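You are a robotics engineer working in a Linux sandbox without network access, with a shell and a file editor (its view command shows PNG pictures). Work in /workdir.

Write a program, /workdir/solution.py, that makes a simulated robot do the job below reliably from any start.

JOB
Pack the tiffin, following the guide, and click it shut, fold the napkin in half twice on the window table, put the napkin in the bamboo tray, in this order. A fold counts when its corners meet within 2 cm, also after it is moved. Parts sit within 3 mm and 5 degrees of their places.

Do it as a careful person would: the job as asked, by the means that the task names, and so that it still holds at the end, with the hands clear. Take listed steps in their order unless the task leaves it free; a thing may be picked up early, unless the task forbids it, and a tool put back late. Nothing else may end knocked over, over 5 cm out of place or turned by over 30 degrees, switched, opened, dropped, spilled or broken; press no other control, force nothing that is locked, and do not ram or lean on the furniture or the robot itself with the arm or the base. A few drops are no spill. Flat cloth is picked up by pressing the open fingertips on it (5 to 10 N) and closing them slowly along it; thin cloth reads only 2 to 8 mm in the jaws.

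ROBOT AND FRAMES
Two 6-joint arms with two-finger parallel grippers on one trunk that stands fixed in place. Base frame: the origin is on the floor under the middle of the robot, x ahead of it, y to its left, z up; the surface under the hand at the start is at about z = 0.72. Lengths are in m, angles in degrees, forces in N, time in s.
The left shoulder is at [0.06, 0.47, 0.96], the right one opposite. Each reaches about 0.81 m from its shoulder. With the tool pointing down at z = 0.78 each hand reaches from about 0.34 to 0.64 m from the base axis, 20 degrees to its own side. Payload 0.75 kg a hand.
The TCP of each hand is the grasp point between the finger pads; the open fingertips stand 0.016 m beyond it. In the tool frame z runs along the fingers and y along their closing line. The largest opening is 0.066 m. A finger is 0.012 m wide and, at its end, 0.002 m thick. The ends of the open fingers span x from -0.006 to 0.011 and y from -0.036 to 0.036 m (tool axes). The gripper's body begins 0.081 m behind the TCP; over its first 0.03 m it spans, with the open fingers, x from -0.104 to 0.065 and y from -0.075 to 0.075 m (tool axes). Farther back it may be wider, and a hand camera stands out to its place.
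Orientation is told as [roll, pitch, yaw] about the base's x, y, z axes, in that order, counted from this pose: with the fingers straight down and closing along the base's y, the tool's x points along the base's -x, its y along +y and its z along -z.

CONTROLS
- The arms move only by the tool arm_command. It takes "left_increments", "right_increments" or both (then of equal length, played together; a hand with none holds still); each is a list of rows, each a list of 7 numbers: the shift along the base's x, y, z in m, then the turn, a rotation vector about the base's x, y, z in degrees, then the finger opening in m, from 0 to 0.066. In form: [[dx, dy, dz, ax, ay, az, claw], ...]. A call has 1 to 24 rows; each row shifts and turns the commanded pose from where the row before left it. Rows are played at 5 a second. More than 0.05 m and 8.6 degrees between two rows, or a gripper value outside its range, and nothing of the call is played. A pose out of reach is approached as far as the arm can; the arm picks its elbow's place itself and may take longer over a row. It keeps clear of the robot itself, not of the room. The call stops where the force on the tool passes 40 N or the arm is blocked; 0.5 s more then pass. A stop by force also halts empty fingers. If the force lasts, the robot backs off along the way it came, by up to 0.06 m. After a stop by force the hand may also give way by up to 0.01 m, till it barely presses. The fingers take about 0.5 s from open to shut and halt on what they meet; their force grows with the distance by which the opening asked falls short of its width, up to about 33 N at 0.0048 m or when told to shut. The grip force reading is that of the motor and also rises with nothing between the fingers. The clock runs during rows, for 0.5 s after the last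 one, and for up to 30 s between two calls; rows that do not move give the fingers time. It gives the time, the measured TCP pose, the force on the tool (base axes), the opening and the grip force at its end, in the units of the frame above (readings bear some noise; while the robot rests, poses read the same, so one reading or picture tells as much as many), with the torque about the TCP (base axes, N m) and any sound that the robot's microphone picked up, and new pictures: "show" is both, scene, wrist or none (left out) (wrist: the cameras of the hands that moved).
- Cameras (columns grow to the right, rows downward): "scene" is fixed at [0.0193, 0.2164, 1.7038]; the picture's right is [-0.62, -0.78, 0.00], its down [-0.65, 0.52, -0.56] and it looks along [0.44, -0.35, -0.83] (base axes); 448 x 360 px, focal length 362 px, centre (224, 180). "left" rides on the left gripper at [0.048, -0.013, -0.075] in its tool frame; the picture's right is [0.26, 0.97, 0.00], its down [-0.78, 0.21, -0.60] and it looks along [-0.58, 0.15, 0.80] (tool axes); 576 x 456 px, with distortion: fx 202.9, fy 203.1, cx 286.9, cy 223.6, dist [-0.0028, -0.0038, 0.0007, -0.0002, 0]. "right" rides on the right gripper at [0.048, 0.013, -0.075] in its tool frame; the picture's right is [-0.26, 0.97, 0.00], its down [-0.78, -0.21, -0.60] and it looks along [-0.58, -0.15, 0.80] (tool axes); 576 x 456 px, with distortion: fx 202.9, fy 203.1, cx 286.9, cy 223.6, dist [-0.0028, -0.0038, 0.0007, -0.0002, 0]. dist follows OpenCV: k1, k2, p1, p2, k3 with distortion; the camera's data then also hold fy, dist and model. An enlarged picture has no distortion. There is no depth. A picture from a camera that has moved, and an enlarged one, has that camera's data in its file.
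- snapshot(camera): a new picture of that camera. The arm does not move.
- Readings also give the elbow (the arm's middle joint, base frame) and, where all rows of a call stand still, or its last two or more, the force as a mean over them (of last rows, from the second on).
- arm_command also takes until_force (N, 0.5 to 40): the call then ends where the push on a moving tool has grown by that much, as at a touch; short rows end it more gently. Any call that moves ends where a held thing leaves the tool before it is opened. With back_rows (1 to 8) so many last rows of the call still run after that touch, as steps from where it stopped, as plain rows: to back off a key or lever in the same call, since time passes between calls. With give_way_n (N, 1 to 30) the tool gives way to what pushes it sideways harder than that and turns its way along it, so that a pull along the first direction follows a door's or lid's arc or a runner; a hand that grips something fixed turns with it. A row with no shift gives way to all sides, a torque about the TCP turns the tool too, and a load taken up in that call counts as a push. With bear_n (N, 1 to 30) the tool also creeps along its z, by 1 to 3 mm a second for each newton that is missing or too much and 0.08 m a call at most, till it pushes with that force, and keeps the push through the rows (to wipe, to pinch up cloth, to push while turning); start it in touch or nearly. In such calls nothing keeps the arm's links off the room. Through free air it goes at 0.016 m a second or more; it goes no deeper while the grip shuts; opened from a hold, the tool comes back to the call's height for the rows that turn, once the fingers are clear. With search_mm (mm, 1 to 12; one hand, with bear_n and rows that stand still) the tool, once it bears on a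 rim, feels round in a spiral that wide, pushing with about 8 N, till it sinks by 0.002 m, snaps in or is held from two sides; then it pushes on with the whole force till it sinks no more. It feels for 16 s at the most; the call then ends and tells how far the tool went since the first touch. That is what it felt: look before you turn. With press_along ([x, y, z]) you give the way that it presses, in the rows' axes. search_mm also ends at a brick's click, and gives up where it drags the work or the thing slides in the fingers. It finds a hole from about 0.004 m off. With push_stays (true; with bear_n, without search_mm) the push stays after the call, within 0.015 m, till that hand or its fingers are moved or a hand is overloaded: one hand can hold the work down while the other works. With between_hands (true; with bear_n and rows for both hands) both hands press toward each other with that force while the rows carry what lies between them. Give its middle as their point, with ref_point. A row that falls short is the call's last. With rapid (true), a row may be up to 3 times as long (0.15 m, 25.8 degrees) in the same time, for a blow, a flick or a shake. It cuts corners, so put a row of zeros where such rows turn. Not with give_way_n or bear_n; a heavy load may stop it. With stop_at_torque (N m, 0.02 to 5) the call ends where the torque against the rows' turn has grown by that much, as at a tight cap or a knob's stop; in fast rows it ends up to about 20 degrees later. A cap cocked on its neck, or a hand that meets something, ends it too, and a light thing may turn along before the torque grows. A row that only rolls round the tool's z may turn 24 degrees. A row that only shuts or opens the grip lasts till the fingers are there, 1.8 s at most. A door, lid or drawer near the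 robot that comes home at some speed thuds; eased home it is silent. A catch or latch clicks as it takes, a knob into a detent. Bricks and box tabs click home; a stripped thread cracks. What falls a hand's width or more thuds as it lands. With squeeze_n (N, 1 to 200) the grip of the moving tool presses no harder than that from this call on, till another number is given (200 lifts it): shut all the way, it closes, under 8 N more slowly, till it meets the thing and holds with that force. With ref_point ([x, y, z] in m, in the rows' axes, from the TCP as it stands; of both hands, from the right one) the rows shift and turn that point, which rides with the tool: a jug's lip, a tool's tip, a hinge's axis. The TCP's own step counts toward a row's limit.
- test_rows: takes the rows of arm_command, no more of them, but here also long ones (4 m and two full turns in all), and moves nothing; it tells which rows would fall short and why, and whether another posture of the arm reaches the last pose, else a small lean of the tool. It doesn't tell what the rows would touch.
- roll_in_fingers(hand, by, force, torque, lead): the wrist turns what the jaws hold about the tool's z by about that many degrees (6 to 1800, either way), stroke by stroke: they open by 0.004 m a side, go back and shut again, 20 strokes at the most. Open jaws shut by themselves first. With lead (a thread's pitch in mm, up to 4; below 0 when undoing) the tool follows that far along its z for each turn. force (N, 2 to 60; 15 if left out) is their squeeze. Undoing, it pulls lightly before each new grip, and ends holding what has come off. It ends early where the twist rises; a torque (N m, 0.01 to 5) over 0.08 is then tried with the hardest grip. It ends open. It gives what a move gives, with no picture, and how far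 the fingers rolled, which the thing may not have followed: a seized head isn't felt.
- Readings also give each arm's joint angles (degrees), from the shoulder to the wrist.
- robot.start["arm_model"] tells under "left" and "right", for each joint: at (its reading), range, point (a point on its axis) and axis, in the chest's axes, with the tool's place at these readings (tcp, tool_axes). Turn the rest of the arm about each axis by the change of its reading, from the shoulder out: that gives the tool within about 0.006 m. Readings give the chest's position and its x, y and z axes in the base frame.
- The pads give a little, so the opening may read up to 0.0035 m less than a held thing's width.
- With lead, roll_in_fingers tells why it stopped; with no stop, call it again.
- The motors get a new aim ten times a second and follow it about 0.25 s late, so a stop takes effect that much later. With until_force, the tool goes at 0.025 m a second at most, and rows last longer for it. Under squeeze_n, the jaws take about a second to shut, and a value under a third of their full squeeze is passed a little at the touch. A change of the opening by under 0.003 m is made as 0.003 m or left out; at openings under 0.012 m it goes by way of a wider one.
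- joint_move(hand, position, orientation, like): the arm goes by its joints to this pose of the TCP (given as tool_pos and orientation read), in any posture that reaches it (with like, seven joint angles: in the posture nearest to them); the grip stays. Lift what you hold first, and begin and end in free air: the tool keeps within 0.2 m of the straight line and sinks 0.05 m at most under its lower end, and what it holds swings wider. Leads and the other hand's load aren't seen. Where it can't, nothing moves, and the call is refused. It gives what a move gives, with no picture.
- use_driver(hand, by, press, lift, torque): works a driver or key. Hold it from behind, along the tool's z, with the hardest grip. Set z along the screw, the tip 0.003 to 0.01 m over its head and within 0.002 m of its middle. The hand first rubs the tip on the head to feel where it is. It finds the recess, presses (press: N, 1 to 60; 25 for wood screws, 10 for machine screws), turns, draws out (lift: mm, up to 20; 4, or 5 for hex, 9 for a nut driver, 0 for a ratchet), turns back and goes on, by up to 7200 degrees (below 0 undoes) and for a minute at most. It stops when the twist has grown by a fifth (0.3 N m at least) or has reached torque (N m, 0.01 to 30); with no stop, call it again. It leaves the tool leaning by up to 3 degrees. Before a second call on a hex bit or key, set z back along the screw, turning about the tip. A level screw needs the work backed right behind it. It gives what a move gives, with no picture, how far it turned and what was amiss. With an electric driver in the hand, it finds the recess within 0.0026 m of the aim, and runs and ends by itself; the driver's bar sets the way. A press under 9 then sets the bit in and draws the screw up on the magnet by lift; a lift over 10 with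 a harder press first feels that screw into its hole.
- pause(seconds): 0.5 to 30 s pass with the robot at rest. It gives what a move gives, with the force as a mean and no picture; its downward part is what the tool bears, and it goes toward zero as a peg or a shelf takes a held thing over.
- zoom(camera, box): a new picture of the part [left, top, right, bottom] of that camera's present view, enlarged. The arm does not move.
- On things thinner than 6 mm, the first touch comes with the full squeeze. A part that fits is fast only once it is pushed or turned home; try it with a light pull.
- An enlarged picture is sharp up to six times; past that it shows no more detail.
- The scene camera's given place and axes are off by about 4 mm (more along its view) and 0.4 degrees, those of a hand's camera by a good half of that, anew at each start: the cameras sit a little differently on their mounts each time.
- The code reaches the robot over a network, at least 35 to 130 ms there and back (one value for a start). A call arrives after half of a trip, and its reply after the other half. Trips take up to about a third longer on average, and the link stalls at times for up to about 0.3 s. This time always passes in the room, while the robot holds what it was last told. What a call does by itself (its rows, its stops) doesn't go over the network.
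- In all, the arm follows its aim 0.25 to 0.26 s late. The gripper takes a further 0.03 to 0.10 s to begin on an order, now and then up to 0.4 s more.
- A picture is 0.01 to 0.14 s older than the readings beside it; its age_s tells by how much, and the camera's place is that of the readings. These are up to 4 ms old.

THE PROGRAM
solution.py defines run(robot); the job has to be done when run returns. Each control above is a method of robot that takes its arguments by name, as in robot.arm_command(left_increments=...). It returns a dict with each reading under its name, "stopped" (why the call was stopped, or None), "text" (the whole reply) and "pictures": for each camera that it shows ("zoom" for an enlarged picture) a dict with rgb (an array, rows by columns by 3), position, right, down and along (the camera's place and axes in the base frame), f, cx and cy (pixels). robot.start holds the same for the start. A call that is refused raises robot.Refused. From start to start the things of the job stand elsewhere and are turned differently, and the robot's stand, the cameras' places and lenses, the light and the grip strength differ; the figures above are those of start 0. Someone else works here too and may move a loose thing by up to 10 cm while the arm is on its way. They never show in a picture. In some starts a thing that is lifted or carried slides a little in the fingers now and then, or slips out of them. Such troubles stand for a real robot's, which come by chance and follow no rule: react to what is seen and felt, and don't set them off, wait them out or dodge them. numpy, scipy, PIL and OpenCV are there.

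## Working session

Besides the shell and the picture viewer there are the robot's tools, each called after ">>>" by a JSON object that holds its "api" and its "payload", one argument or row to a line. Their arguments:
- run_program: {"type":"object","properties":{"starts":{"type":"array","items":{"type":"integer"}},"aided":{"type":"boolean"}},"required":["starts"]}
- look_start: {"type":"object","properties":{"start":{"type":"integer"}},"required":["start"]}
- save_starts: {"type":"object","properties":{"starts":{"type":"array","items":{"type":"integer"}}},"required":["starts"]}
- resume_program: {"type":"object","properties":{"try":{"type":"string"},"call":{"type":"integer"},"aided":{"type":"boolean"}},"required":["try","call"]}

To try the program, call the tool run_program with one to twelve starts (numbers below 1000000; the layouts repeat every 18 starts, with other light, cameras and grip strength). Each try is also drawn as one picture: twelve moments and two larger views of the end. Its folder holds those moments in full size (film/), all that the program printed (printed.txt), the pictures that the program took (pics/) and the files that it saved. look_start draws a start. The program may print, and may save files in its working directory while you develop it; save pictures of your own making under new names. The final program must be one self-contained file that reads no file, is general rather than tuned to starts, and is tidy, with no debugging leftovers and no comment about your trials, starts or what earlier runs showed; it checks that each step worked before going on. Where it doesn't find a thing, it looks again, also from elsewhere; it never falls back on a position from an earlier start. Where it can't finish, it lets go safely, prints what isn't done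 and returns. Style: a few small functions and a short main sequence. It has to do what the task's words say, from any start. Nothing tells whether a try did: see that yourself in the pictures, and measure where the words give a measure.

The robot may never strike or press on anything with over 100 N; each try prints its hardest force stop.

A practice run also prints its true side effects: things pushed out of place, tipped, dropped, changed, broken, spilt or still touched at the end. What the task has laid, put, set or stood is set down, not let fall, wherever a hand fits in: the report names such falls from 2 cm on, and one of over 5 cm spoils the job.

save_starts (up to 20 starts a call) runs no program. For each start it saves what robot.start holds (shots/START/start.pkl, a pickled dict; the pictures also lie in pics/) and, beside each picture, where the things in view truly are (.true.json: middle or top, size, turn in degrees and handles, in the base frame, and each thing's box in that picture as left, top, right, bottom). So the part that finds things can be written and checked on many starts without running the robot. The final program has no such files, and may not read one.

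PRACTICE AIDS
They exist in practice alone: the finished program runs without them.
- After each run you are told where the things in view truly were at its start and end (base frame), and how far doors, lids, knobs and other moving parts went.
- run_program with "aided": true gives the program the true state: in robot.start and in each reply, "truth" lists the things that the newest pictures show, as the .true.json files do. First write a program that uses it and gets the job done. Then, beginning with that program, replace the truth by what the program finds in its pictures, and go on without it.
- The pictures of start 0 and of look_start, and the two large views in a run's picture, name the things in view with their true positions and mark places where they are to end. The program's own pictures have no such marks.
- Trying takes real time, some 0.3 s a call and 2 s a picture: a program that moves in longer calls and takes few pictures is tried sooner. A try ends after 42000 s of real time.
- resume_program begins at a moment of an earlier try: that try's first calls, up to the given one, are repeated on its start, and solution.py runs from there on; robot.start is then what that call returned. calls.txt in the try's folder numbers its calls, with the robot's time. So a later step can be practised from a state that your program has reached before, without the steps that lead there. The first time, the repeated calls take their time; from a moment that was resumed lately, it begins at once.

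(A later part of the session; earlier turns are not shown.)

```bash
cd /workdir; cat src/70_napkin.py; cat t_common.py; cat t9.py; cat dry.py; cat build.sh
```

```text
# ---------------------------------------------------------------- the napkin

NAPKIN = 0.26
BARE = 0.010                   # how far outside the cloth the shoving finger starts
NEAREST = 0.250                # the robot's body keeps the fingers from a cloth's edge nearer than this


def disc(radius):
    return cv2.getStructuringElement(cv2.MORPH_ELLIPSE, (2 * int(radius) + 1,) * 2)


class Cloth:
    """Where some views show the napkin, on a plan round a point."""

    def __init__(self, views, centre, half=0.16, z=TABLE_Z + 0.002):
        self.plan = Plan(centre[:2], half, 0.001)
        votes = sum(self.vote(view, z) for view in views)
        mask = cv2.morphologyEx(np.uint8(votes > 0), cv2.MORPH_OPEN, disc(2))
        self.mask = cv2.morphologyEx(mask, cv2.MORPH_CLOSE, disc(4)) > 0
        self.points = self.plan.xy[self.mask]
        rim = self.mask & (cv2.dilate(np.uint8((votes < 0) & ~self.mask), disc(1)) > 0)
        slope = np.stack(np.gradient(cv2.GaussianBlur(np.float32(self.mask), (0, 0), 3)), -1)
        self.rim, self.outward = self.plan.xy[rim], -unit(slope[rim] + 1e-9)

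    def vote(self, view, z):
        """Above 0 for cloth (red checks, and what is not as yellow as wood beside them), below 0 for none."""
        rgb, seen = self.plan.lay(view, view.rgb, z)
        red, green, blue = np.moveaxis(rgb, 2, 0)
        total = rgb.sum(2) + 20
        seen = (seen > 0.5) & (total > 0.3 * np.percentile(total, 95))
        yellow = (green - blue) / total
        checks = cv2.erode(np.uint8(seen & ((red - 2 * green + blue) / total > 0.1)), disc(2))
        if checks.sum() < 50:
            return -1.0 * seen
        near = cv2.dilate(checks, disc(26)) > 0
        pale = np.median(yellow[seen & (cv2.morphologyEx(checks, cv2.MORPH_CLOSE, disc(14)) > 0)])
        wood = np.float32(seen & (yellow > pale + 0.025))
        around = cv2.blur(yellow * wood, (61, 61)) / (cv2.blur(wood, (61, 61)) + 1e-6)
        cloth = near & (yellow < pale + np.maximum(0.025, 0.5 * (around - pale)))
        return seen * np.where(cloth | (checks > 0), 1.0, -0.9)

    def corner(self, guess, u, v, within=0.05):
        """The corner near a guess whose edges run inward along u and v; or None."""
        axes = np.array([u[:2], v[:2]])
        local = (self.points - guess[:2]) @ axes.T
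        local = local[np.abs(local).max(1) < within]
        if len(local) < 300:
            return None
        rim, spot = (self.rim - guess[:2]) @ axes.T, local[local.sum(1).argmin()]
        for reach in (0.03, 0.012):
            for k in (0, 1):
                along = rim[:, 1 - k] - spot[1 - k]
                on = (self.outward @ axes[k] < -0.8) & (np.abs(rim[:, k] - spot[k]) < reach) & (along > -0.01) & (along < 0.04)
                if on.sum() < 8:
                    return None
                nearest = np.argsort(along[on])[:22]
                spot[k] = np.median(rim[on, k][nearest])
        return at(guess[:2] + spot @ axes, TABLE_Z)

    def edge(self, point, inward, within=0.03):
        """Where the outermost layer begins, on a finger's way inward through a point."""
        offset = self.points - point[:2]
        along, across = offset @ inward[:2], offset @ np.cross(UP, inward)[:2]
        along = along[(np.abs(across) < 0.008) & (np.abs(along) < within)]
        return point + inward * np.percentile(along, 1) if len(along) > 50 else point

    def box(self):
        """The middle, the two sides and the turn (within 45 degrees) of the rectangle round it."""
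        middle, sides, degrees = cv2.minAreaRect(np.float32(self.points))
        quarters = round(degrees / 90)
        return at(middle, TABLE_Z), np.array(sides[::-1] if quarters % 2 else sides), np.radians(degrees - 90 * quarters)


def survey(left, right, table_edge):
    """With both arms out of the way: the napkin's middle, its two sides and its turn."""
    settle({left: left.reaching(at((0.30, 0.50), 0.92), 0.0), right: right.reaching(at((0.36, -0.28), 0.97), 0.0)}, 0.05)
    centre = at((table_edge + 0.22, 0.10), TABLE_Z)
    box = Cloth([overview(left.robot, centre, 0.33)], centre, 0.33).box()
    DEBUG("survey %s" % (box,))
    return box


def slide_napkin(arm, middle, shift):
    """Press the open fingertips on the napkin and draw it along the table."""
    arm.opening = OPEN
    pos, rot = arm.reaching(middle + 0.08 * unit(shift) + 0.02 * UP, wrap(bearing(shift), np.pi))
    arm.move(pos + 0.06 * UP, rot)
    arm.move(pos, rot, within=0.004)
    count = int(np.linalg.norm(shift) / 0.008) + 1
    play({arm: [[0] * 6 + [OPEN]] * 8 + [[*shift / count, 0, 0, 0, OPEN]] * count}, bear_n=3, press_along=[0, 0, -1])
    settle({arm: (arm.pos + 0.08 * UP, arm.rot)}, 0.01)


def squeeze(hands, ahead, opening, force, tilts=(0.0, 0.0)):
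    """Press the fingertips down and, still pressing, take them slowly to an opening.

    They close along `ahead`; the finger that lies that way is kept lower by the two tilts, first and last.
    """
    press, axis = dict(bear_n=force, press_along=[0, 0, -1]), np.cross(UP, ahead)
    for _ in range(4):
        play({arm: [[0] * 6 + [arm.opening]] * 8 for arm in hands}, **press)
        print("   pressed", [(arm.tip.round(4), np.degrees(-arm.rot[:, 2] @ ahead).round(1)) for arm in hands])
        rows = {}
        for arm in hands:
            widths = np.r_[arm.opening, np.linspace(arm.opening, opening, 11)]
            angles = np.r_[0, np.interp(np.linspace(0, 1, 11) ** 2, (0, 1), tilts) + arm.rot[:, 2] @ ahead]
            places = [-turn(a * axis) @ arm.rot @ TIP for a in angles]
            rows[arm] = np.c_[np.diff(places, axis=0), np.outer(np.degrees(np.diff(angles)), axis), widths[1:]].tolist()
            rows[arm] += [[0] * 6 + [opening]] * 3
        stopped = play(rows, **press)["stopped"]
        for arm in hands:
            arm.opening = arm.width if stopped and arm.width > 0.008 else opening
        if not stopped:
            break
    print("   shut", [(arm.tip.round(4), np.degrees(-arm.rot[:, 2] @ ahead).round(1), arm.width) for arm in hands])


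def edge_middle(arm, guess, inward):
    """The middle of a whole side of the napkin, between the two corners that this hand sees."""
    along, cloth = np.cross(UP, inward), Cloth([look(arm)], guess, 0.2)
    corners = [cloth.corner(guess + sign * along * NAPKIN / 2, inward, -sign * along) for sign in (1, -1)]
    print("corners", arm.side, guess.round(3), corners)
    if any(corner is None for corner in corners):
        raise Trouble("a corner of the napkin is not in sight")
    return cloth.edge(np.mean(corners, 0), inward)


def fold(left, right, box, pose, opening, inset, crease, angle):
    """Pinch both ends of the middle line, let the halves hang together, and draw them out flat.

    pose(arm, tip, angle) is a hand's pose while the jaws close along that bearing. The fold's crease
    ends with its middle at `crease`, the napkin trailing behind it against the bearing `angle`.
    """
    (middle, sides, first), signs = box, {left: 1, right: -1}
    across = heading(first + np.pi / 2)
    guesses = {arm: middle + sign * sides[1] / 2 * across for arm, sign in signs.items()}
    left.opening = right.opening = opening
    for height in (0.2, 0.1):
        settle({arm: pose(arm, guesses[arm] + height * UP, first) for arm in signs}, height / 8)
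    spots = {arm: edge_middle(arm, guesses[arm], -sign * across) - sign * inset * across for arm, sign in signs.items()}
    print("spots", list(spots.values()))
    for height in (0.035, 0.014):
        settle({arm: pose(arm, spots[arm] + height * UP, first) for arm in signs}, height / 8)
    DEBUG("above")
    squeeze(signs, heading(first), 0.0, 9)
    settle({arm: (arm.pos + 0.02 * UP, arm.rot) for arm in signs}, 0.006)
    DEBUG("pinched")
    span, hanging = gap(left.tip, right.tip) - 0.003, (NAPKIN - opening) / 2
    start, ahead = at(left.tip + right.tip, 2 * TABLE_Z) / 2, heading(angle)
    last = wrap(angle, np.pi)

    def poses(middle, angle):
        return {arm: pose(arm, middle + sign * span / 2 * heading(angle + np.pi / 2), angle) for arm, sign in signs.items()}

    def carry(places, step=0.02):
        ways = [poses(*place) for place in places]
        sweep({arm: [way[arm] for way in ways] for arm in signs}, step)

    top, end = start + (hanging + 0.03) * UP, crease - 0.016 * ahead
    begin = end - (hanging + 0.05) * ahead + (hanging + 0.03) * UP
    carry([(start + 0.06 * UP, first)] + [(top + (begin - top) * k, first + (last - first) * k) for k in np.linspace(0, 1, 6)])
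    DEBUG("hang")
    carry([(end - back * ahead + height * UP, last) for back, height in ((hanging + 0.015, hanging - 0.005), (0.03, 0.022))], 0.012)
    DEBUG("laid")
    settle(poses(end + 0.014 * UP, last), 0.004)
    DEBUG("down")
    let_go(signs, ahead, lambda arm, tip: pose(arm, tip, last))


def let_go(hands, ahead, pose):
    """Open the fingers and draw them off the way that lays the pinched cloth flat."""
    for arm in hands:
        arm.opening = 0.02
    play({arm: [[0] * 6 + [w] for w in (0.005, 0.01, 0.015, 0.02)] for arm in hands})
    DEBUG("opened")
    sweep({arm: [pose(arm, arm.tip + along * ahead + height * UP) for along, height in ((0.025, 0.008), (0.025, 0.08))] for arm in hands}, 0.01)
    DEBUG("left")


def first_fold(left, right, box, table_edge):
    def pose(arm, tip, angle):
        return arm.reaching(tip, angle + np.pi / 2, angle + np.pi / 2 if tip[2] < TABLE_Z + 0.04 else None)

    fold(left, right, box, pose, 0.034, 0.014, at((max(0.39, table_edge + 0.14), 0.09), TABLE_Z), np.radians(105))


def second_fold(left, right, box, table_edge):
    def pose(arm, tip, angle):
        quarter = np.pi / 2 if arm is left else -np.pi / 2
        return arm.reaching(tip, angle + quarter, angle - quarter, 0.26)

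    fold(left, right, box, pose, OPEN, 0.02, at((0.45, -0.01), TABLE_Z), 0.0)

import pickle, os
np.set_printoptions(suppress=True,precision=3,linewidth=200)
NAME={'laddoo sweet':'laddoo','roti roll':'roti','red tiffin tin':'red tin','green tiffin tin':'green tin','yellow rice tin':'yellow tin','tiffin lid':'lid'}
D=np.radians
class Dev:
    def __init__(s,robot,state=None):
        s.robot=robot; s.T=[]; s.log=[]
        if hasattr(robot,'arm_command'):
            inner=robot.arm_command
            def logged(**o):
                r=inner(**o); odd=[l for l in r['text'].split('\n') if l.strip() and not l.startswith(('left_','right_','chest','t:','left joints allow','right joints allow','stops so far'))]
                if odd: print('  !! t=%.1f'%r['t'],odd)
                return r
            robot.arm_command=logged
        if state:
            st=pickle.load(open(state,'rb')); now=robot.start; robot.start=dict(now,arm_model=st['model']); s.T=st['T']; s.board=st['board']
        s.R,s.L=Arm(robot,'right'),Arm(robot,'left'); s.note(robot.start)
        if state: s.R.offsets,s.R.mount=st['R']; s.L.offsets,s.L.mount=st['L']; s.R.opening=st.get('opening',OPEN)
    def note(s,r):
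        new=r.get('truth',[]); s.T=[o for o in s.T if o['name'] not in [n['name'] for n in new]]+new
    def look(s,arm=None,tag=''):
        arm=arm or s.R; r=s.robot.snapshot(camera=arm.side); s.note(r); s.log.append(dict(tag=tag,side=arm.side,q=arm.q.copy(),width=arm.width,pic=r['pictures'][arm.side],truth=r.get('truth'))); return View(r['pictures'][arm.side],arm)
    def scene(s,P=None,half=0.1):
        if P is None: r=s.robot.snapshot(camera='scene')
        else:
            s.sv=v=View(s.robot.snapshot(camera='scene')['pictures']['scene']) if not hasattr(s,'sv') else s.sv; u=v.project(np.array(P)); h=half*v.f/np.linalg.norm(v.pos-P)
            r=s.robot.zoom(camera='scene',box=[max(0,u[0]-h*1.25),max(0,u[1]-h),min(448,u[0]+h*1.25),min(360,u[1]+h)])
        s.note(r); return r
    def true(s,name): return [o for o in s.T if NAME.get(o['name'],o['name'])==name]
    def show(s,name): print('   truth',name,[(o['centre'],o.get('yaw'),o.get('tilt')) for o in s.true(name)])
    def thing(s,o):
        tb=s.true('blue board')[0]; k=NAME[o['name']]
        p=on_board(s.board,(at(o['centre'],0)-at(tb['centre'],0))@turn(D(tb['yaw']+90)*UP)); p[2]=o['foot_top_z'][0]+SHAPES[k][1]
        return Thing(k,p,turn(D(o['yaw']+90)*UP))
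    def calib(s):
        R=s.R; b=find_board(View(s.robot.start['pictures']['scene'])); V=[]
        for dx,dy,z,yaw,lean,w in [(0.02,0.17,0.98,0,-15,.066),(0.02,-0.12,0.98,0,-15,.04),(-0.03,-0.12,0.92,-70,0,.066),(-0.03,-0.02,0.92,-100,0,.04),(-0.05,0.05,0.92,80,0,.066),(0.02,0.2,0.9,20,0,.04)]:
            R.opening=w; R.move(at(b[:2]+[dx,dy],z),hand_pose(D(yaw),D(lean),D(yaw))); V.append(s.look(tag='survey'))
        s.board,n,e=calibrate(R,V,b,[.02,.02,.05]); print('calib',np.degrees(R.offsets),R.mount*1e3,n,e)
    def st(s,tag='',arm=None):
        A=arm or s.R; r=A.reply; print(tag,'pos',(A.pos*1e3).round(1),'tilt',np.degrees(A.rot[:2,2]).round(1),'F',A.force,'w',A.width,'gf',r[A.side+'_grip_force'],r['stopped'],[l for l in r['text'].split('\n') if not l.startswith(('left','right','chest','t:'))])
    def save(s):
        pickle.dump(dict(model=s.robot.start['arm_model'],T=s.T,board=s.board if hasattr(s,'board') else None,R=(s.R.offsets,s.R.mount),L=(s.L.offsets,s.L.mount),log=s.log,opening=s.R.opening),open('state.pkl','wb'))
def corners(d):
    return np.array(d.true('napkin')[0]['own_corners'])
def nap(d,tag=''):
    if not d.true('napkin'): return
    o=d.true('napkin')[0]; print('   nap',tag,(np.array(o['own_corners'])*1e3).round().astype(int).tolist(),o['top_z'],o['lies_open'])
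def calibL(d):
    L=d.L; V=[]
    for x,y,z,yaw,lean,w in [(0.36,0.02,0.96,-90,0,.066),(0.45,0.06,0.9,-120,0,.04),(0.33,-0.06,0.92,-50,15,.066),(0.33,0.0,0.95,0,0,.04),(0.35,0.05,0.97,-30,-10,.066)]:
        L.opening=w; L.move(np.array([x,y,z]),hand_pose(D(yaw),D(lean),D(yaw))); V.append(d.look(L,tag='left'))
    b,n,e=calibrate(L,V,d.board,[.0003,.0003,.001]); print('calibL',np.degrees(L.offsets),L.mount*1e3,n,e)
def mine(d,p):
    tb=d.true('blue board')[0]; p=np.array(p,float)
    return on_board(d.board,(p-at(tb['centre'],0))@turn(D(tb['yaw']+90)*UP))

def P(x,y,z): return np.array([x,y,z],float)
X,Y=P(1,0,0),P(0,1,0)
def shot(d,tag,pic=True):
    if pic: d.scene(P(.38,-.05,.75),.25)
    nap(d,tag); print('     L',(d.L.tip*1e3).round(),d.L.width,'R',(d.R.tip*1e3).round(),d.R.width,d.L.reply['stopped'] or d.R.reply['stopped'] or '')
def hook(d):
    def look(arm):
        v=d.look(arm); nap(d); return v
    globals()['look']=look
def errs(d,ahead,flip):
    d.look(d.L); c=corners(d); side=np.cross(UP,ahead); out=[]
    for a,b in d.pairs:
        e=(c[a]-c[b])*flip; out.append(np.round(np.array([-e@ahead,e@side,-e[2]])*1e3).astype(int).tolist())
    return out
def run(robot):
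    d=Dev(robot); L,R=d.L,d.R; hook(d); globals()['DEBUG']=lambda t:None; globals()['nap']=lambda *a:None
    real=print; globals()['print']=lambda *a: None if str(a[0]).strip() in('spots','corners','calib','calibL') else real(*a)
    L.move(P(.3,.2,.95)); d.calib(); R.move(P(.3,-.45,.95),hand_pose(0)); calibL(d); edge=d.board[0]-.22
    if DRY: box=(P(.4,.07,.72),P(.26,.26,0),0.1); globals()['edge_middle']=lambda a,g,i:g; d.look=lambda *a,**k:0; d.scene=d.look
    else: box=survey(L,R,edge)
    if gap(box[0]+.115*heading(box[2]-np.pi/2),R.shoulder)>.58:
        slide_napkin(L,box[0],P(max(.39,edge+.17),.07,TABLE_Z)-box[0]); box=survey(L,R,edge)
    def pose(arm, tip, angle): return arm.reaching(tip, angle + np.pi / 2, angle + np.pi / 2 if tip[2] < TABLE_Z + 0.04 else None)
    (middle, sides, first), signs = box, {L: 1, R: -1}; across = heading(first + np.pi / 2); opening=.04
    guesses = {arm: middle + sign * sides[1] / 2 * across for arm, sign in signs.items()}
    L.opening = R.opening = opening
    for height in (0.2, 0.1): settle({arm: pose(arm, guesses[arm] + height * UP, first) for arm in signs}, height / 8)
    spots = {arm: edge_middle(arm, guesses[arm], -sign * across) - sign * .014 * across for arm, sign in signs.items()}
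    c=corners(d); o=np.argsort(-c[:,1]); d.pairs=[sorted(p,key=lambda k:c[k,0]) for p in (o[:2],o[2:])]
    for height in (0.035, 0.014): settle({arm: pose(arm, spots[arm] + height * UP, first) for arm in signs}, height / 8)
    squeeze(signs, heading(first), 0.0, 9); settle({arm: (arm.pos + 0.02 * UP, arm.rot) for arm in signs}, 0.006)
    span=gap(L.tip,R.tip)-.003; H=.11
    sweep({a:[pose(a,a.tip+.14*UP,first)] for a in signs})
    now=[(H+.015,H-.005),(.03,.022),(0,.014)]; slack=[(H-.01,H-.005),(.06,H-.028),(.03,.05),(0,.016)]
    for name,end,ang,lean,pl in [('now',P(.36,.03,.72),180,0,now),('slack',P(.36,.03,.72),180,0,slack),
          ('trail',P(.42,.03,.72),180,.7,now[:1]+[(.03,.028),(0,.022)]),('trailslack',P(.42,.03,.72),180,.7,slack[:3]+[(0,.022)]),('now',P(.36,.03,.72),180,0,now),
          ('Tnow',P(.39,.075,.72),105,None,now),('Tslack',P(.39,.075,.72),105,None,slack),('Tnow',P(.39,.075,.72),105,None,now),('Tslack',P(.39,.075,.72),105,None,slack)]:
        ahead=heading(D(ang)); last=wrap(D(ang),np.pi)
        def poses(back,h):
            t={a:end-back*ahead+s*span/2*heading(last+np.pi/2)+h*UP for a,s in signs.items()}
            return {a:pose(a,t[a],last) if lean is None else a.reaching(t[a],np.pi/2,0.0,lean) for a in signs}
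        def go(pl,step=.012):
            w=[poses(*p) for p in pl]; sweep({a:[x[a] for x in w] for a in signs},step)
        sweep({a:[(a.pos+(H+.035+TABLE_Z-a.tip[2])*UP*1.0,a.rot)] for a in signs})
        go([(pl[0][0]+.02,H+.035)],.025); e0=errs(d,ahead,1); go(pl); print(name,'hang',e0,'laid',errs(d,ahead,1))
        d.scene(P(.4,.02,.76),.22)
    let_go(signs,ahead,lambda a,t:pose(a,t,last)); print('released',errs(d,ahead,1),d.true('napkin')[0]['top_z'])
    survey(L,R,edge); d.save(); print('T',R.reply['t'],(corners(d)*1e3).round().tolist())
DRY='dry' in __import__('sys').argv[0]
"""kinematic dry run: python3 dry.py start [state.pkl]  (runs solution.py against a perfect arm, blank pictures)"""
import sys,pickle,copy,numpy as np,runpy,os,json
from scipy.spatial.transform import Rotation as Rot
G=runpy.run_path('solution.py'); Arm=G['Arm']
class Robot:
    Refused=Exception
    def __init__(s,start,state=None):
        s.start=pickle.load(open(f'/workdir/shots/{start%18}/start.pkl','rb')); s.t=0; s.calls=0
        s.start['truth']=json.load(open(f'/workdir/shots/{start%18}/pics/000_scene.true.json'))['things']
        if state:
            st=pickle.load(open(state,'rb')); s.start['arm_model']=st['model']; s.start.pop('truth')
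        s.A={k:Arm(s,k) for k in('left','right')}
        if state:
            for e in st['log']: s.A[e['side']].q=e['q']
        s.cmd={k:a.forward(a.q)[:2] for k,a in s.A.items()}; s.w={k:.066 for k in s.A}; s.start.update(s.reply())
    def reply(s):
        r=dict(stopped=None,text='',t=s.t,pictures=dict(s.start['pictures']))
        for k,a in s.A.items():
            p,R,_=a.forward(a.q); q=np.zeros(7); q[a.JOINTS]=np.degrees(a.q)
            r.update({k+'_tool_pos':p,k+'_orientation':Rot.from_matrix(R@G['DOWN_POSE']).as_euler('xyz',degrees=True),k+'_joint angles':q,k+'_width':max(s.w[k],.002),k+'_ft_force':[0,0,0],k+'_ft_torque':[0,0,0],k+'_grip_force':0})
        return r
    def arm_command(s,**o):
        s.calls+=1; n=0
        for k,a in s.A.items():
            rows=o.get(k+'_increments',[]); assert len(rows)<=24; n=max(n,len(rows))
            for row in rows:
                assert np.linalg.norm(row[:3])<=.05 and np.linalg.norm(row[3:6])<=8.6 and 0<=row[6]<=.066,row
                p,R=s.cmd[k]; s.cmd[k]=(p+row[:3],Rot.from_rotvec(row[3:6],degrees=True).as_matrix()@R); s.w[k]=row[6]
                q=a.inverse(*s.cmd[k],a.q)
                if q is not None: a.q=a.q+np.sign(q-a.q)*np.maximum(np.abs(q-a.q)-a.FRICTION,0)
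        s.t+=n*.2+.6; return s.reply()
    def snapshot(s,camera): return s.reply()
    def zoom(s,camera,box): return s.reply()
r=Robot(int(sys.argv[1]),sys.argv[2] if len(sys.argv)>2 else None); os.makedirs('/tmp/dry',exist_ok=True); os.chdir('/tmp/dry')
G['run'](r); print('dry ok',r.t,r.calls)
#!/bin/bash
# usage: build.sh [tail]   (default: src/90_main.py)
cd /workdir; cat src/[1-8]*.py > lib.py; cat lib.py ${1:-src/90_main.py} > solution.py; python3 -m py_compile solution.py
```

```bash
cd /workdir; sed -i "s#^DRY=.*#DRY=bool(os.environ.get('DRY'))#" t9.py; cat t_common.py t9.py > t.py; ./build.sh t.py; for s in 3 5 10 14; do DRY=1 python3 dry.py $s 2>&1 | tail -4; done
```

```text
    return follow(poses)
  File "solution.py", line 229, in follow
    raise Trouble(f"the {arm.side} arm cannot reach {np.round(way[-1][0], 3)}")
<run_path>.Trouble: the left arm cannot reach [0.53  0.149 0.877]
    return follow(poses)
  File "solution.py", line 229, in follow
    raise Trouble(f"the {arm.side} arm cannot reach {np.round(way[-1][0], 3)}")
<run_path>.Trouble: the left arm cannot reach [0.53  0.149 0.877]
    return follow(poses)
  File "solution.py", line 229, in follow
    raise Trouble(f"the {arm.side} arm cannot reach {np.round(way[-1][0], 3)}")
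<run_path>.Trouble: the left arm cannot reach [0.53  0.148 0.877]
    return follow(poses)
  File "solution.py", line 229, in follow
    raise Trouble(f"the {arm.side} arm cannot reach {np.round(way[-1][0], 3)}")
<run_path>.Trouble: the left arm cannot reach [0.53  0.148 0.877]
```

```bash
cd /workdir; cat > a.py <<'E'
import pickle,numpy as np
from lib import *
class Rb: start=pickle.load(open('shots/3/start.pkl','rb'))
L=Arm(Rb,'left');R=Arm(Rb,'right')
np.set_printoptions(suppress=True,precision=1)
print(np.degrees(L.limits))
for lean in (0,.2,.4,.5,.6,.7):
  for A,y in((L,.146),(R,-.086)):
    for x,z in((.565,.865),(.42,.742)):
        p,r=A.reaching(np.array([x,y,z]),np.pi/2,0.0,lean); q=A.posture(p,r)
        print(lean,A.side,x,None if q is None else np.degrees(q),np.degrees(np.arccos(-r[2,2])).round())
E
python3 a.py
```

```text
[[-175.  175.]
 [-104.   70.]
 [   2.  178.]
 [-175.  175.]
 [-105.  126.]
 [-175.  175.]]
0 left 0.565 [ 34.2  50.8  44.1  -5.2  77.5 125. ] 9.0
0 left 0.42 [ 41.6  42.1  86.    0.   51.9 131.6] 0.0
0 right 0.565 [ 42.7  52.5  43.6 -16.6  67.5 -43.2] 23.0
0 right 0.42 [ 47.1  50.2  69.5  -0.   60.4 -42.9] 0.0
0.2 left 0.565 [ 34.7  48.6  48.6  -6.7  73.5 126. ] 11.0
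0.2 left 0.42 [ 45.3  38.1  95.2 -12.8  39.2 144.6] 11.0
0.2 right 0.565 [ 42.7  52.5  43.6 -16.6  67.5 -43.2] 23.0
0.2 right 0.42 [ 50.7  45.7  79.6 -12.   48.  -31.8] 11.0
0.4 left 0.565 [ 37.2  40.7  65.7 -16.5  56.1 134.3] 23.0
0.4 left 0.42 [  52.5   36.3  107.4  -60.3   29.  -165.4] 32.0
0.4 right 0.565 [ 42.7  52.5  43.6 -16.6  67.5 -43.2] 23.0
0.4 right 0.42 [ 54.6  43.4  87.5 -30.1  39.4 -13.6] 23.0
0.5 left 0.565 [ 38.6  38.2  72.3 -23.3  48.8 140.8] 29.0
0.5 left 0.42 [  52.9   36.4  107.9  -63.4   29.3 -162. ] 33.0
0.5 right 0.565 [ 44.   48.6  52.9 -22.9  59.2 -37.6] 29.0
0.5 right 0.42 [ 56.5  43.   90.7 -41.5  37.1  -1.8] 29.0
0.6 left 0.565 [ 39.9  36.3  78.  -32.2  42.7 149.4] 34.0
0.6 left 0.42 [  53.3   36.5  108.4  -66.4   29.6 -158.8] 34.0
0.6 right 0.565 [ 45.4  45.9  60.1 -30.5  52.5 -30.4] 34.0
0.6 right 0.42 [ 58.5  43.2  93.3 -53.7  36.7  10.8] 34.0
0.7 left 0.565 [ 41.2  35.1  82.9 -43.5  38.  160.5] 40.0
0.7 left 0.42 [  55.4   37.5  110.5  -80.    32.5 -144. ] 40.0
0.7 right 0.565 [ 46.7  44.2  66.  -39.7  47.3 -21.6] 40.0
0.7 right 0.42 [ 60.3  44.   95.4 -65.4  38.   23.1] 40.0
```

```bash
cd /workdir; sed -i "s#('trail',P(.42,.03,.72),180,.7,#('trail',P(.44,.03,.72),180,.35,#; s#('trailslack',P(.42,.03,.72),180,.7,#('trailslack',P(.44,.03,.72),180,.35,#" t9.py; cat t_common.py t9.py > t.py; ./build.sh t.py; for s in 3 ; do DRY=1 python3 dry.py $s 2>&1 | tail -14; done
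```

```text
Traceback (most recent call last):
  File "/workdir/dry.py", line 35, in <module>
    G['run'](r); print('dry ok',r.t,r.calls)
    ~~~~~~~~^^^
  File "solution.py", line 860, in run
    survey(L,R,edge); d.save(); print('T',R.reply['t'],(corners(d)*1e3).round().tolist())
    ~~~~~~^^^^^^^^^^
  File "solution.py", line 640, in survey
    box = Cloth([overview(left.robot, centre, 0.33)], centre, 0.33).box()
                 ~~~~~~~~^^^^^^^^^^^^^^^^^^^^^^^^^^
  File "solution.py", line 348, in overview
    return View(robot.zoom(camera="scene", box=[float(side) for side in box])["pictures"]["zoom"])
                ~~~~~~~~~~~~~~~~~~~~~~~~~~~~~~~~~~~~~~~~~~~~~~~~~~~~~~~~~~~~~~~~~~~~~~~~~^^^^^^^^
KeyError: 'zoom'
```

>>> {"api": "run_program", "payload": {
  "starts": [5,3,10,14],
  "aided": true
}}

```text
start 5: the program ran to its end; ended at 163 s after 103 calls; force stops 0; side effects: none; picture: runs/033_start5/film.png
truly, at the start (base frame, m): yellow rice tin middle [0.549, -0.444, 0.752], turned -105.0 degrees; roti roll middle [0.294, -0.465, 0.739], turned 0.0 degrees; roti roll middle [0.353, -0.445, 0.739], turned -95.0 degrees; roti roll middle [0.414, -0.465, 0.739], turned 0.0 degrees; laddoo sweet middle [0.514, -0.217, 0.747], turned 164.0 degrees; laddoo sweet middle [0.501, -0.33, 0.747], turned -90.0 degrees; laddoo sweet middle [0.569, -0.255, 0.747], turned -90.0 degrees; laddoo sweet middle [0.599, -0.312, 0.747], turned -76.0 degrees; red tiffin tin middle [0.335, -0.602, 0.752], turned -90.0 degrees; green tiffin tin middle [0.42, -0.728, 0.755], turned -90.0 degrees; tiffin lid middle [0.52, -0.615, 0.744], turned -90.0 degrees; napkin middle [0.371, 0.098, 0.72], its own corners [[0.254, 0.249, 0.721], [0.221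, -0.009, 0.721], [0.481, -0.046, 0.721], [0.514, 0.212, 0.722]], 100% lying open; window table top [0.605, -0.45, 0.72], turned -90.0 degrees; tray top [0.367, -0.292, 0.733], turned -90.0 degrees; bamboo tray middle [0.367, -0.292, 0.739], turned -90.0 degrees; blue board middle [0.435, -0.49, 0.724], turned -90.0 degrees
truly, at the end (base frame, m): yellow rice tin middle [0.549, -0.444, 0.752], turned -105.0 degrees; roti roll middle [0.294, -0.465, 0.739], turned 0.0 degrees; roti roll middle [0.353, -0.445, 0.739], turned -95.0 degrees; roti roll middle [0.414, -0.465, 0.739], turned 0.0 degrees; laddoo sweet middle [0.514, -0.217, 0.747], turned 164.0 degrees; laddoo sweet middle [0.501, -0.33, 0.747], turned -90.0 degrees; laddoo sweet middle [0.569, -0.255, 0.747], turned -90.0 degrees; laddoo sweet middle [0.599, -0.312, 0.747], turned -76.0 degrees; red tiffin tin middle [0.335, -0.602, 0.752], turned -90.0 degrees; green tiffin tin middle [0.42, -0.728, 0.755], turned -90.0 degrees; tiffin lid middle [0.52, -0.615, 0.744], turned -90.0 degrees; napkin middle [0.394, 0.03, 0.722], its own corners [[0.539, -0.001, 0.722], [0.286, -0.056, 0.721], [0.282, -0.061, 0.722], [0.534, -0.001, 0.724]], 54% lying open; window table top [0.605, -0.45, 0.72], turned -90.0 degrees; tray top [0.367, -0.292, 0.733], turned -90.0 degrees; bamboo tray middle [0.367, -0.292, 0.739], turned -90.0 degrees; blue board middle [0.435, -0.49, 0.724], turned -90.0 degrees
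   pressed [(array([0.386, 0.217, 0.722]), np.float64(-0.7)), (array([ 0.361, -0.017,  0.72 ]), np.float64(-0.3))]
   shut [(array([0.389, 0.215, 0.722]), np.float64(-0.5), 0.0019), (array([ 0.361, -0.013,  0.72 ]), np.float64(-0.4), 0.0019)]
now hang [[0, -3, 3], [-2, -2, -1]] laid [[-3, -2, 1], [-4, -2, 1]]
slack hang [[-4, -3, 5], [-6, 0, 0]] laid [[1, -3, 2], [-5, -1, 1]]
trail hang [[1, -2, 6], [-16, -1, 4]] laid [[1, -1, 1], [-5, -1, 1]]
trailslack hang [[2, -2, 6], [-15, -2, 3]] laid [[-3, -4, 2], [-3, -3, 1]]
now hang [[1, -3, 3], [-1, -2, 1]] laid [[1, -2, 2], [-5, -1, 1]]
Tnow hang [[1, -6, 1], [-4, -5, 0]] laid [[2, -6, 2], [-4, -5, 1]]
Tslack hang [[-6, -8, 1], [-6, -6, 1]] laid [[3, -6, 2], [-3, -4, 1]]
Tnow hang [[2, -7, 2], [-10, -6, 1]] laid [[2, -6, 1], [-3, -6, 0]]
Tslack hang [[2, -6, 2], [-7, -5, 0]] laid [[2, -5, 2], [-4, -6, 1]]
released [[1, -5, 2], [-4, -5, 1]] 0.736
T 162.6 [[539.0, -1.0, 722.0], [286.0, -56.0, 721.0], [282.0, -61.0, 722.0], [534.0, -1.0, 724.0]]

start 3: the program ran to its end; ended at 164 s after 105 calls; force stops 0; side effects: none; picture: runs/033_start3/film.png
truly, at the start (base frame, m): yellow rice tin middle [0.53, -0.465, 0.752], turned -90.0 degrees; roti roll middle [0.294, -0.465, 0.739], turned 0.0 degrees; roti roll middle [0.354, -0.465, 0.739], turned 0.0 degrees; roti roll middle [0.426, -0.442, 0.739], turned 148.0 degrees; laddoo sweet middle [0.501, -0.255, 0.747], turned -90.0 degrees; laddoo sweet middle [0.501, -0.33, 0.747], turned -90.0 degrees; laddoo sweet middle [0.593, -0.206, 0.747], turned 36.0 degrees; laddoo sweet middle [0.569, -0.33, 0.747], turned -90.0 degrees; red tiffin tin middle [0.335, -0.602, 0.752], turned -90.0 degrees; green tiffin tin middle [0.42, -0.728, 0.755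], turned -90.0 degrees; tiffin lid middle [0.52, -0.615, 0.744], turned -90.0 degrees; napkin middle [0.433, 0.092, 0.72], its own corners [[0.309, 0.237, 0.721], [0.288, -0.022, 0.721], [0.55, -0.046, 0.721], [0.571, 0.213, 0.722]], 100% lying open; window table top [0.605, -0.45, 0.72], turned -90.0 degrees; tray top [0.367, -0.265, 0.733], turned -88.0 degrees; bamboo tray middle [0.367, -0.265, 0.739], turned -88.0 degrees; blue board middle [0.435, -0.49, 0.724], turned -90.0 degrees
truly, at the end (base frame, m): yellow rice tin middle [0.53, -0.465, 0.752], turned -90.0 degrees; roti roll middle [0.294, -0.465, 0.739], turned 0.0 degrees; roti roll middle [0.354, -0.465, 0.739], turned 0.0 degrees; roti roll middle [0.426, -0.442, 0.739], turned 148.0 degrees; laddoo sweet middle [0.501, -0.255, 0.747], turned -90.0 degrees; laddoo sweet middle [0.501, -0.33, 0.747], turned -90.0 degrees; laddoo sweet middle [0.593, -0.206, 0.747], turned 36.0 degrees; laddoo sweet middle [0.569, -0.33, 0.747], turned -90.0 degrees; red tiffin tin middle [0.335, -0.602, 0.752], turned -90.0 degrees; green tiffin tin middle [0.42, -0.728, 0.755], turned -90.0 degrees; tiffin lid middle [0.52, -0.615, 0.744], turned -90.0 degrees; napkin middle [0.402, 0.029, 0.722], its own corners [[0.547, 0.006, 0.722], [0.296, -0.057, 0.721], [0.293, -0.067, 0.722], [0.543, 0.001, 0.723]], 55% lying open; window table top [0.605, -0.45, 0.72], turned -90.0 degrees; tray top [0.367, -0.265, 0.733], turned -88.0 degrees; bamboo tray middle [0.367, -0.265, 0.739], turned -88.0 degrees; blue board middle [0.435, -0.49, 0.724], turned -90.0 degrees
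   pressed [(array([0.442, 0.212, 0.72 ]), np.float64(-0.3)), (array([ 0.426, -0.025,  0.722]), np.float64(-0.3))]
  !! t=64.4 ['stopped in row 9 (right hand): the held thing left the tool; the commanded pose is now the measured one']
   pressed [(array([0.447, 0.208, 0.72 ]), np.float64(-0.9)), (array([ 0.43 , -0.019,  0.722]), np.float64(-0.8))]
   shut [(array([0.449, 0.207, 0.72 ]), np.float64(-0.4), 0.0019), (array([ 0.432, -0.017,  0.722]), np.float64(-0.3), 0.0019)]
now hang [[-1, -5, 7], [-7, -2, -1]] laid [[3, -4, 1], [-10, -3, 0]]
slack hang [[3, -4, 6], [-2, -4, 0]] laid [[5, -4, 2], [-6, -5, 1]]
trail hang [[4, -5, 7], [-33, -6, 8]] laid [[7, -5, 1], [-2, -4, 1]]
trailslack hang [[-15, -6, 13], [-13, -4, 4]] laid [[5, -6, 1], [-2, -5, 0]]
now hang [[-13, -5, 8], [-20, -6, 3]] laid [[4, -5, 1], [-5, -4, 1]]
Tnow hang [[2, -6, 3], [-8, -6, 0]] laid [[5, -2, 1], [-7, -3, 1]]
Tslack hang [[3, -6, 1], [-7, -6, 0]] laid [[-4, -5, 2], [-7, -6, 1]]
Tnow hang [[1, -5, 2], [-11, -6, 0]] laid [[3, -4, 1], [-7, -3, 1]]
Tslack hang [[2, -6, 2], [-3, -5, 0]] laid [[-2, -5, 2], [-9, -5, 1]]
released [[-4, -5, 1], [-9, -5, 1]] 0.735
T 164.4 [[547.0, 6.0, 722.0], [296.0, -57.0, 721.0], [293.0, -67.0, 722.0], [543.0, 1.0, 723.0]]

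start 10: the program ran to its end; ended at 181 s after 112 calls; force stops 0; side effects: none; picture: runs/033_start10/film.png
truly, at the start (base frame, m): yellow rice tin middle [0.535, -0.452, 0.752], turned -88.0 degrees; roti roll middle [0.299, -0.459, 0.739], turned 2.0 degrees; roti roll middle [0.359, -0.457, 0.739], turned 2.0 degrees; roti roll middle [0.406, -0.439, 0.739], turned 9.0 degrees; laddoo sweet middle [0.5, -0.243, 0.747], turned -88.0 degrees; laddoo sweet middle [0.512, -0.302, 0.747], turned 120.0 degrees; laddoo sweet middle [0.584, -0.214, 0.747], turned -130.0 degrees; laddoo sweet middle [0.574, -0.297, 0.747], turned 79.0 degrees; red tiffin tin middle [0.343, -0.595, 0.752], turned -88.0 degrees; green tiffin tin middle [0.432, -0.718, 0.755], turned -88.0 degrees; tiffin lid middle [0.529, -0.603, 0.744], turned -88.0 degrees; napkin middle [0.437, 0.136, 0.72], its own corners [[0.295, 0.264, 0.721], [0.307, 0.004, 0.721], [0.57, 0.013, 0.721], [0.558, 0.272, 0.722]], 100% lying open; window table top [0.605, -0.45, 0.72], turned -90.0 degrees; tray top [0.367, -0.284, 0.733], turned -88.0 degrees; blue board middle [0.44, -0.48, 0.724], turned -88.0 degrees; bamboo tray middle [0.367, -0.284, 0.739], turned -88.0 degrees
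truly, at the end (base frame, m): yellow rice tin middle [0.535, -0.452, 0.752], turned -88.0 degrees; roti roll middle [0.299, -0.459, 0.739], turned 2.0 degrees; roti roll middle [0.359, -0.457, 0.739], turned 2.0 degrees; roti roll middle [0.406, -0.439, 0.739], turned 9.0 degrees; laddoo sweet middle [0.5, -0.243, 0.747], turned -88.0 degrees; laddoo sweet middle [0.512, -0.302, 0.747], turned 120.0 degrees; laddoo sweet middle [0.584, -0.214, 0.747], turned -130.0 degrees; laddoo sweet middle [0.574, -0.297, 0.747], turned 79.0 degrees; red tiffin tin middle [0.343, -0.595, 0.752], turned -88.0 degrees; green tiffin tin middle [0.432, -0.718, 0.755], turned -88.0 degrees; tiffin lid middle [0.529, -0.603, 0.744], turned -88.0 degrees; napkin middle [0.407, 0.031, 0.722], its own corners [[0.552, 0.01, 0.722], [0.302, -0.055, 0.721], [0.3, -0.068, 0.722], [0.549, 0.003, 0.721]], 56% lying open; window table top [0.605, -0.45, 0.72], turned -90.0 degrees; tray top [0.367, -0.284, 0.733], turned -88.0 degrees; bamboo tray middle [0.367, -0.284, 0.739], turned -88.0 degrees; blue board middle [0.44, -0.48, 0.724], turned -88.0 degrees
   pressed [(array([0.388, 0.22 , 0.726]), np.float64(-0.2)), (array([ 0.396, -0.015,  0.724]), np.float64(-0.2))]
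  !! t=85.1 ['stopped in row 10 (left hand): the held thing left the tool; the commanded pose is now the measured one']
   pressed [(array([0.392, 0.216, 0.726]), np.float64(-1.0)), (array([ 0.399, -0.007,  0.724]), np.float64(-1.2))]
   shut [(array([0.392, 0.216, 0.726]), np.float64(-0.3), 0.0018), (array([ 0.399, -0.007,  0.724]), np.float64(-0.1), 0.002)]
now hang [[0, -3, 5], [-10, -2, -1]] laid [[3, -2, 1], [-9, -1, 0]]
slack hang [[1, -3, 6], [-5, -2, -1]] laid [[5, -3, 2], [-5, -2, 1]]
trail hang [[-9, -4, 8], [-16, -3, 4]] laid [[2, -4, 2], [-2, -5, 1]]
trailslack hang [[-11, -4, 9], [-19, -1, 3]] laid [[3, -4, 2], [-4, -6, 1]]
now hang [[1, -4, 4], [-18, -3, 2]] laid [[2, -4, 1], [-5, -3, 1]]
Tnow hang [[1, -6, 3], [-1, -5, -2]] laid [[7, -3, 1], [-7, -3, 1]]
Tslack hang [[2, -7, 2], [-3, -6, -2]] laid [[3, -2, 1], [-13, -1, 0]]
Tnow hang [[1, -7, 2], [-2, -7, -1]] laid [[4, -3, 0], [-9, -2, 1]]
Tslack hang [[2, -8, 1], [0, -6, -2]] laid [[-5, -4, -1], [-12, -5, 1]]
released [[-6, -5, -1], [-12, -5, 1]] 0.735
T 180.5 [[552.0, 10.0, 722.0], [302.0, -55.0, 721.0], [300.0, -68.0, 722.0], [549.0, 3.0, 721.0]]

start 14: the program ran to its end; ended at 183 s after 117 calls; force stops 0; side effects: none; picture: runs/033_start14/film.png
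truly, at the start (base frame, m): yellow rice tin middle [0.58, -0.415, 0.752], turned -90.0 degrees; roti roll middle [0.344, -0.415, 0.739], turned 0.0 degrees; roti roll middle [0.401, -0.389, 0.739], turned -39.0 degrees; roti roll middle [0.464, -0.415, 0.739], turned 0.0 degrees; laddoo sweet middle [0.551, -0.205, 0.747], turned -90.0 degrees; laddoo sweet middle [0.551, -0.28, 0.747], turned -90.0 degrees; laddoo sweet middle [0.622, -0.187, 0.747], turned -172.0 degrees; laddoo sweet middle [0.607, -0.252, 0.747], turned 122.0 degrees; red tiffin tin middle [0.385, -0.552, 0.752], turned -90.0 degrees; green tiffin tin middle [0.47, -0.678, 0.755], turned -90.0 degrees; tiffin lid middle [0.57, -0.565, 0.744], turned -90.0 degrees; napkin middle [0.516, 0.141, 0.72], its own corners [[0.357, 0.246, 0.721], [0.407, -0.009, 0.721], [0.666, 0.039, 0.721], [0.615, 0.294, 0.722]], 100% lying open; tray top [0.417, -0.242, 0.733], turned -90.0 degrees; blue board middle [0.485, -0.44, 0.724], turned -90.0 degrees; bamboo tray middle [0.417, -0.242, 0.739], turned -90.0 degrees
truly, at the end (base frame, m): yellow rice tin middle [0.58, -0.415, 0.752], turned -90.0 degrees; roti roll middle [0.344, -0.415, 0.739], turned 0.0 degrees; roti roll middle [0.401, -0.389, 0.739], turned -39.0 degrees; roti roll middle [0.464, -0.415, 0.739], turned 0.0 degrees; laddoo sweet middle [0.551, -0.205, 0.747], turned -90.0 degrees; laddoo sweet middle [0.551, -0.28, 0.747], turned -90.0 degrees; laddoo sweet middle [0.622, -0.187, 0.747], turned -172.0 degrees; laddoo sweet middle [0.607, -0.252, 0.747], turned 122.0 degrees; red tiffin tin middle [0.385, -0.552, 0.752], turned -90.0 degrees; green tiffin tin middle [0.47, -0.678, 0.755], turned -90.0 degrees; tiffin lid middle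 [0.57, -0.565, 0.744], turned -90.0 degrees; napkin middle [0.405, 0.034, 0.723], its own corners [[0.55, 0.009, 0.722], [0.297, -0.049, 0.721], [0.291, -0.054, 0.721], [0.545, -0.002, 0.723]], 52% lying open; tray top [0.417, -0.242, 0.733], turned -90.0 degrees; bamboo tray middle [0.417, -0.242, 0.739], turned -90.0 degrees; blue board middle [0.485, -0.44, 0.724], turned -90.0 degrees
   pressed [(array([0.433, 0.22 , 0.72 ]), np.float64(0.2)), (array([ 0.485, -0.01 ,  0.729]), np.float64(-0.9))]
   shut [(array([0.436, 0.22 , 0.72 ]), np.float64(-0.5), 0.002), (array([ 0.487, -0.006,  0.729]), np.float64(-0.6), 0.002)]
now hang [[-1, -6, 4], [-2, -5, 3]] laid [[0, -5, 2], [-2, -3, 0]]
slack hang [[1, -4, 4], [-2, -4, 3]] laid [[1, -4, 2], [0, -4, 0]]
trail hang [[-5, -5, 7], [-2, -3, 4]] laid [[3, -3, 1], [0, -2, 0]]
trailslack hang [[-21, -6, 10], [0, -2, 3]] laid [[-8, -6, 1], [-1, -7, 0]]
now hang [[1, -3, 4], [-6, -3, 4]] laid [[2, -2, 1], [-1, -2, 1]]
Tnow hang [[-20, -9, 0], [-16, -6, 3]] laid [[-3, -5, 1], [-2, -7, 0]]
Tslack hang [[-10, -8, -1], [-24, -7, 4]] laid [[-8, -6, 1], [-8, -6, 1]]
Tnow hang [[-6, -8, 0], [-19, -7, 3]] laid [[-5, -7, 1], [-5, -6, 1]]
Tslack hang [[-15, -8, -1], [-25, -8, 4]] laid [[-10, -8, 1], [-3, -8, 0]]
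released [[-9, -8, 1], [-3, -7, 0]] 0.747
T 183.3 [[550.0, 9.0, 722.0], [297.0, -49.0, 721.0], [291.0, -54.0, 721.0], [545.0, -2.0, 723.0]]
```

```bash
cd /workdir; for s in 3 5 10 14; do cp runs/033_start$s/state.pkl data/s33_$s.pkl; tail -3 runs/033_start$s/calls.txt | cut -c1-150; done; ls runs/033_start5/pics | tail -5; python3 mont.py 2 700 $(for s in 3 5 10 14; do ls runs/033_start$s/pics/*zoom*.png | tail -1; done)
```

```text
103 159.3 s snapshot
104 164.4 s arm_command
105 164.4 s zoom
101 157.5 s snapshot
102 162.6 s arm_command
103 162.7 s zoom
110 175.5 s snapshot
111 180.5 s arm_command
112 180.6 s zoom
115 178.2 s snapshot
116 183.3 s arm_command
117 183.4 s zoom
117_zoom.png
120_left.json
120_left.png
123_zoom.json
123_zoom.png
```

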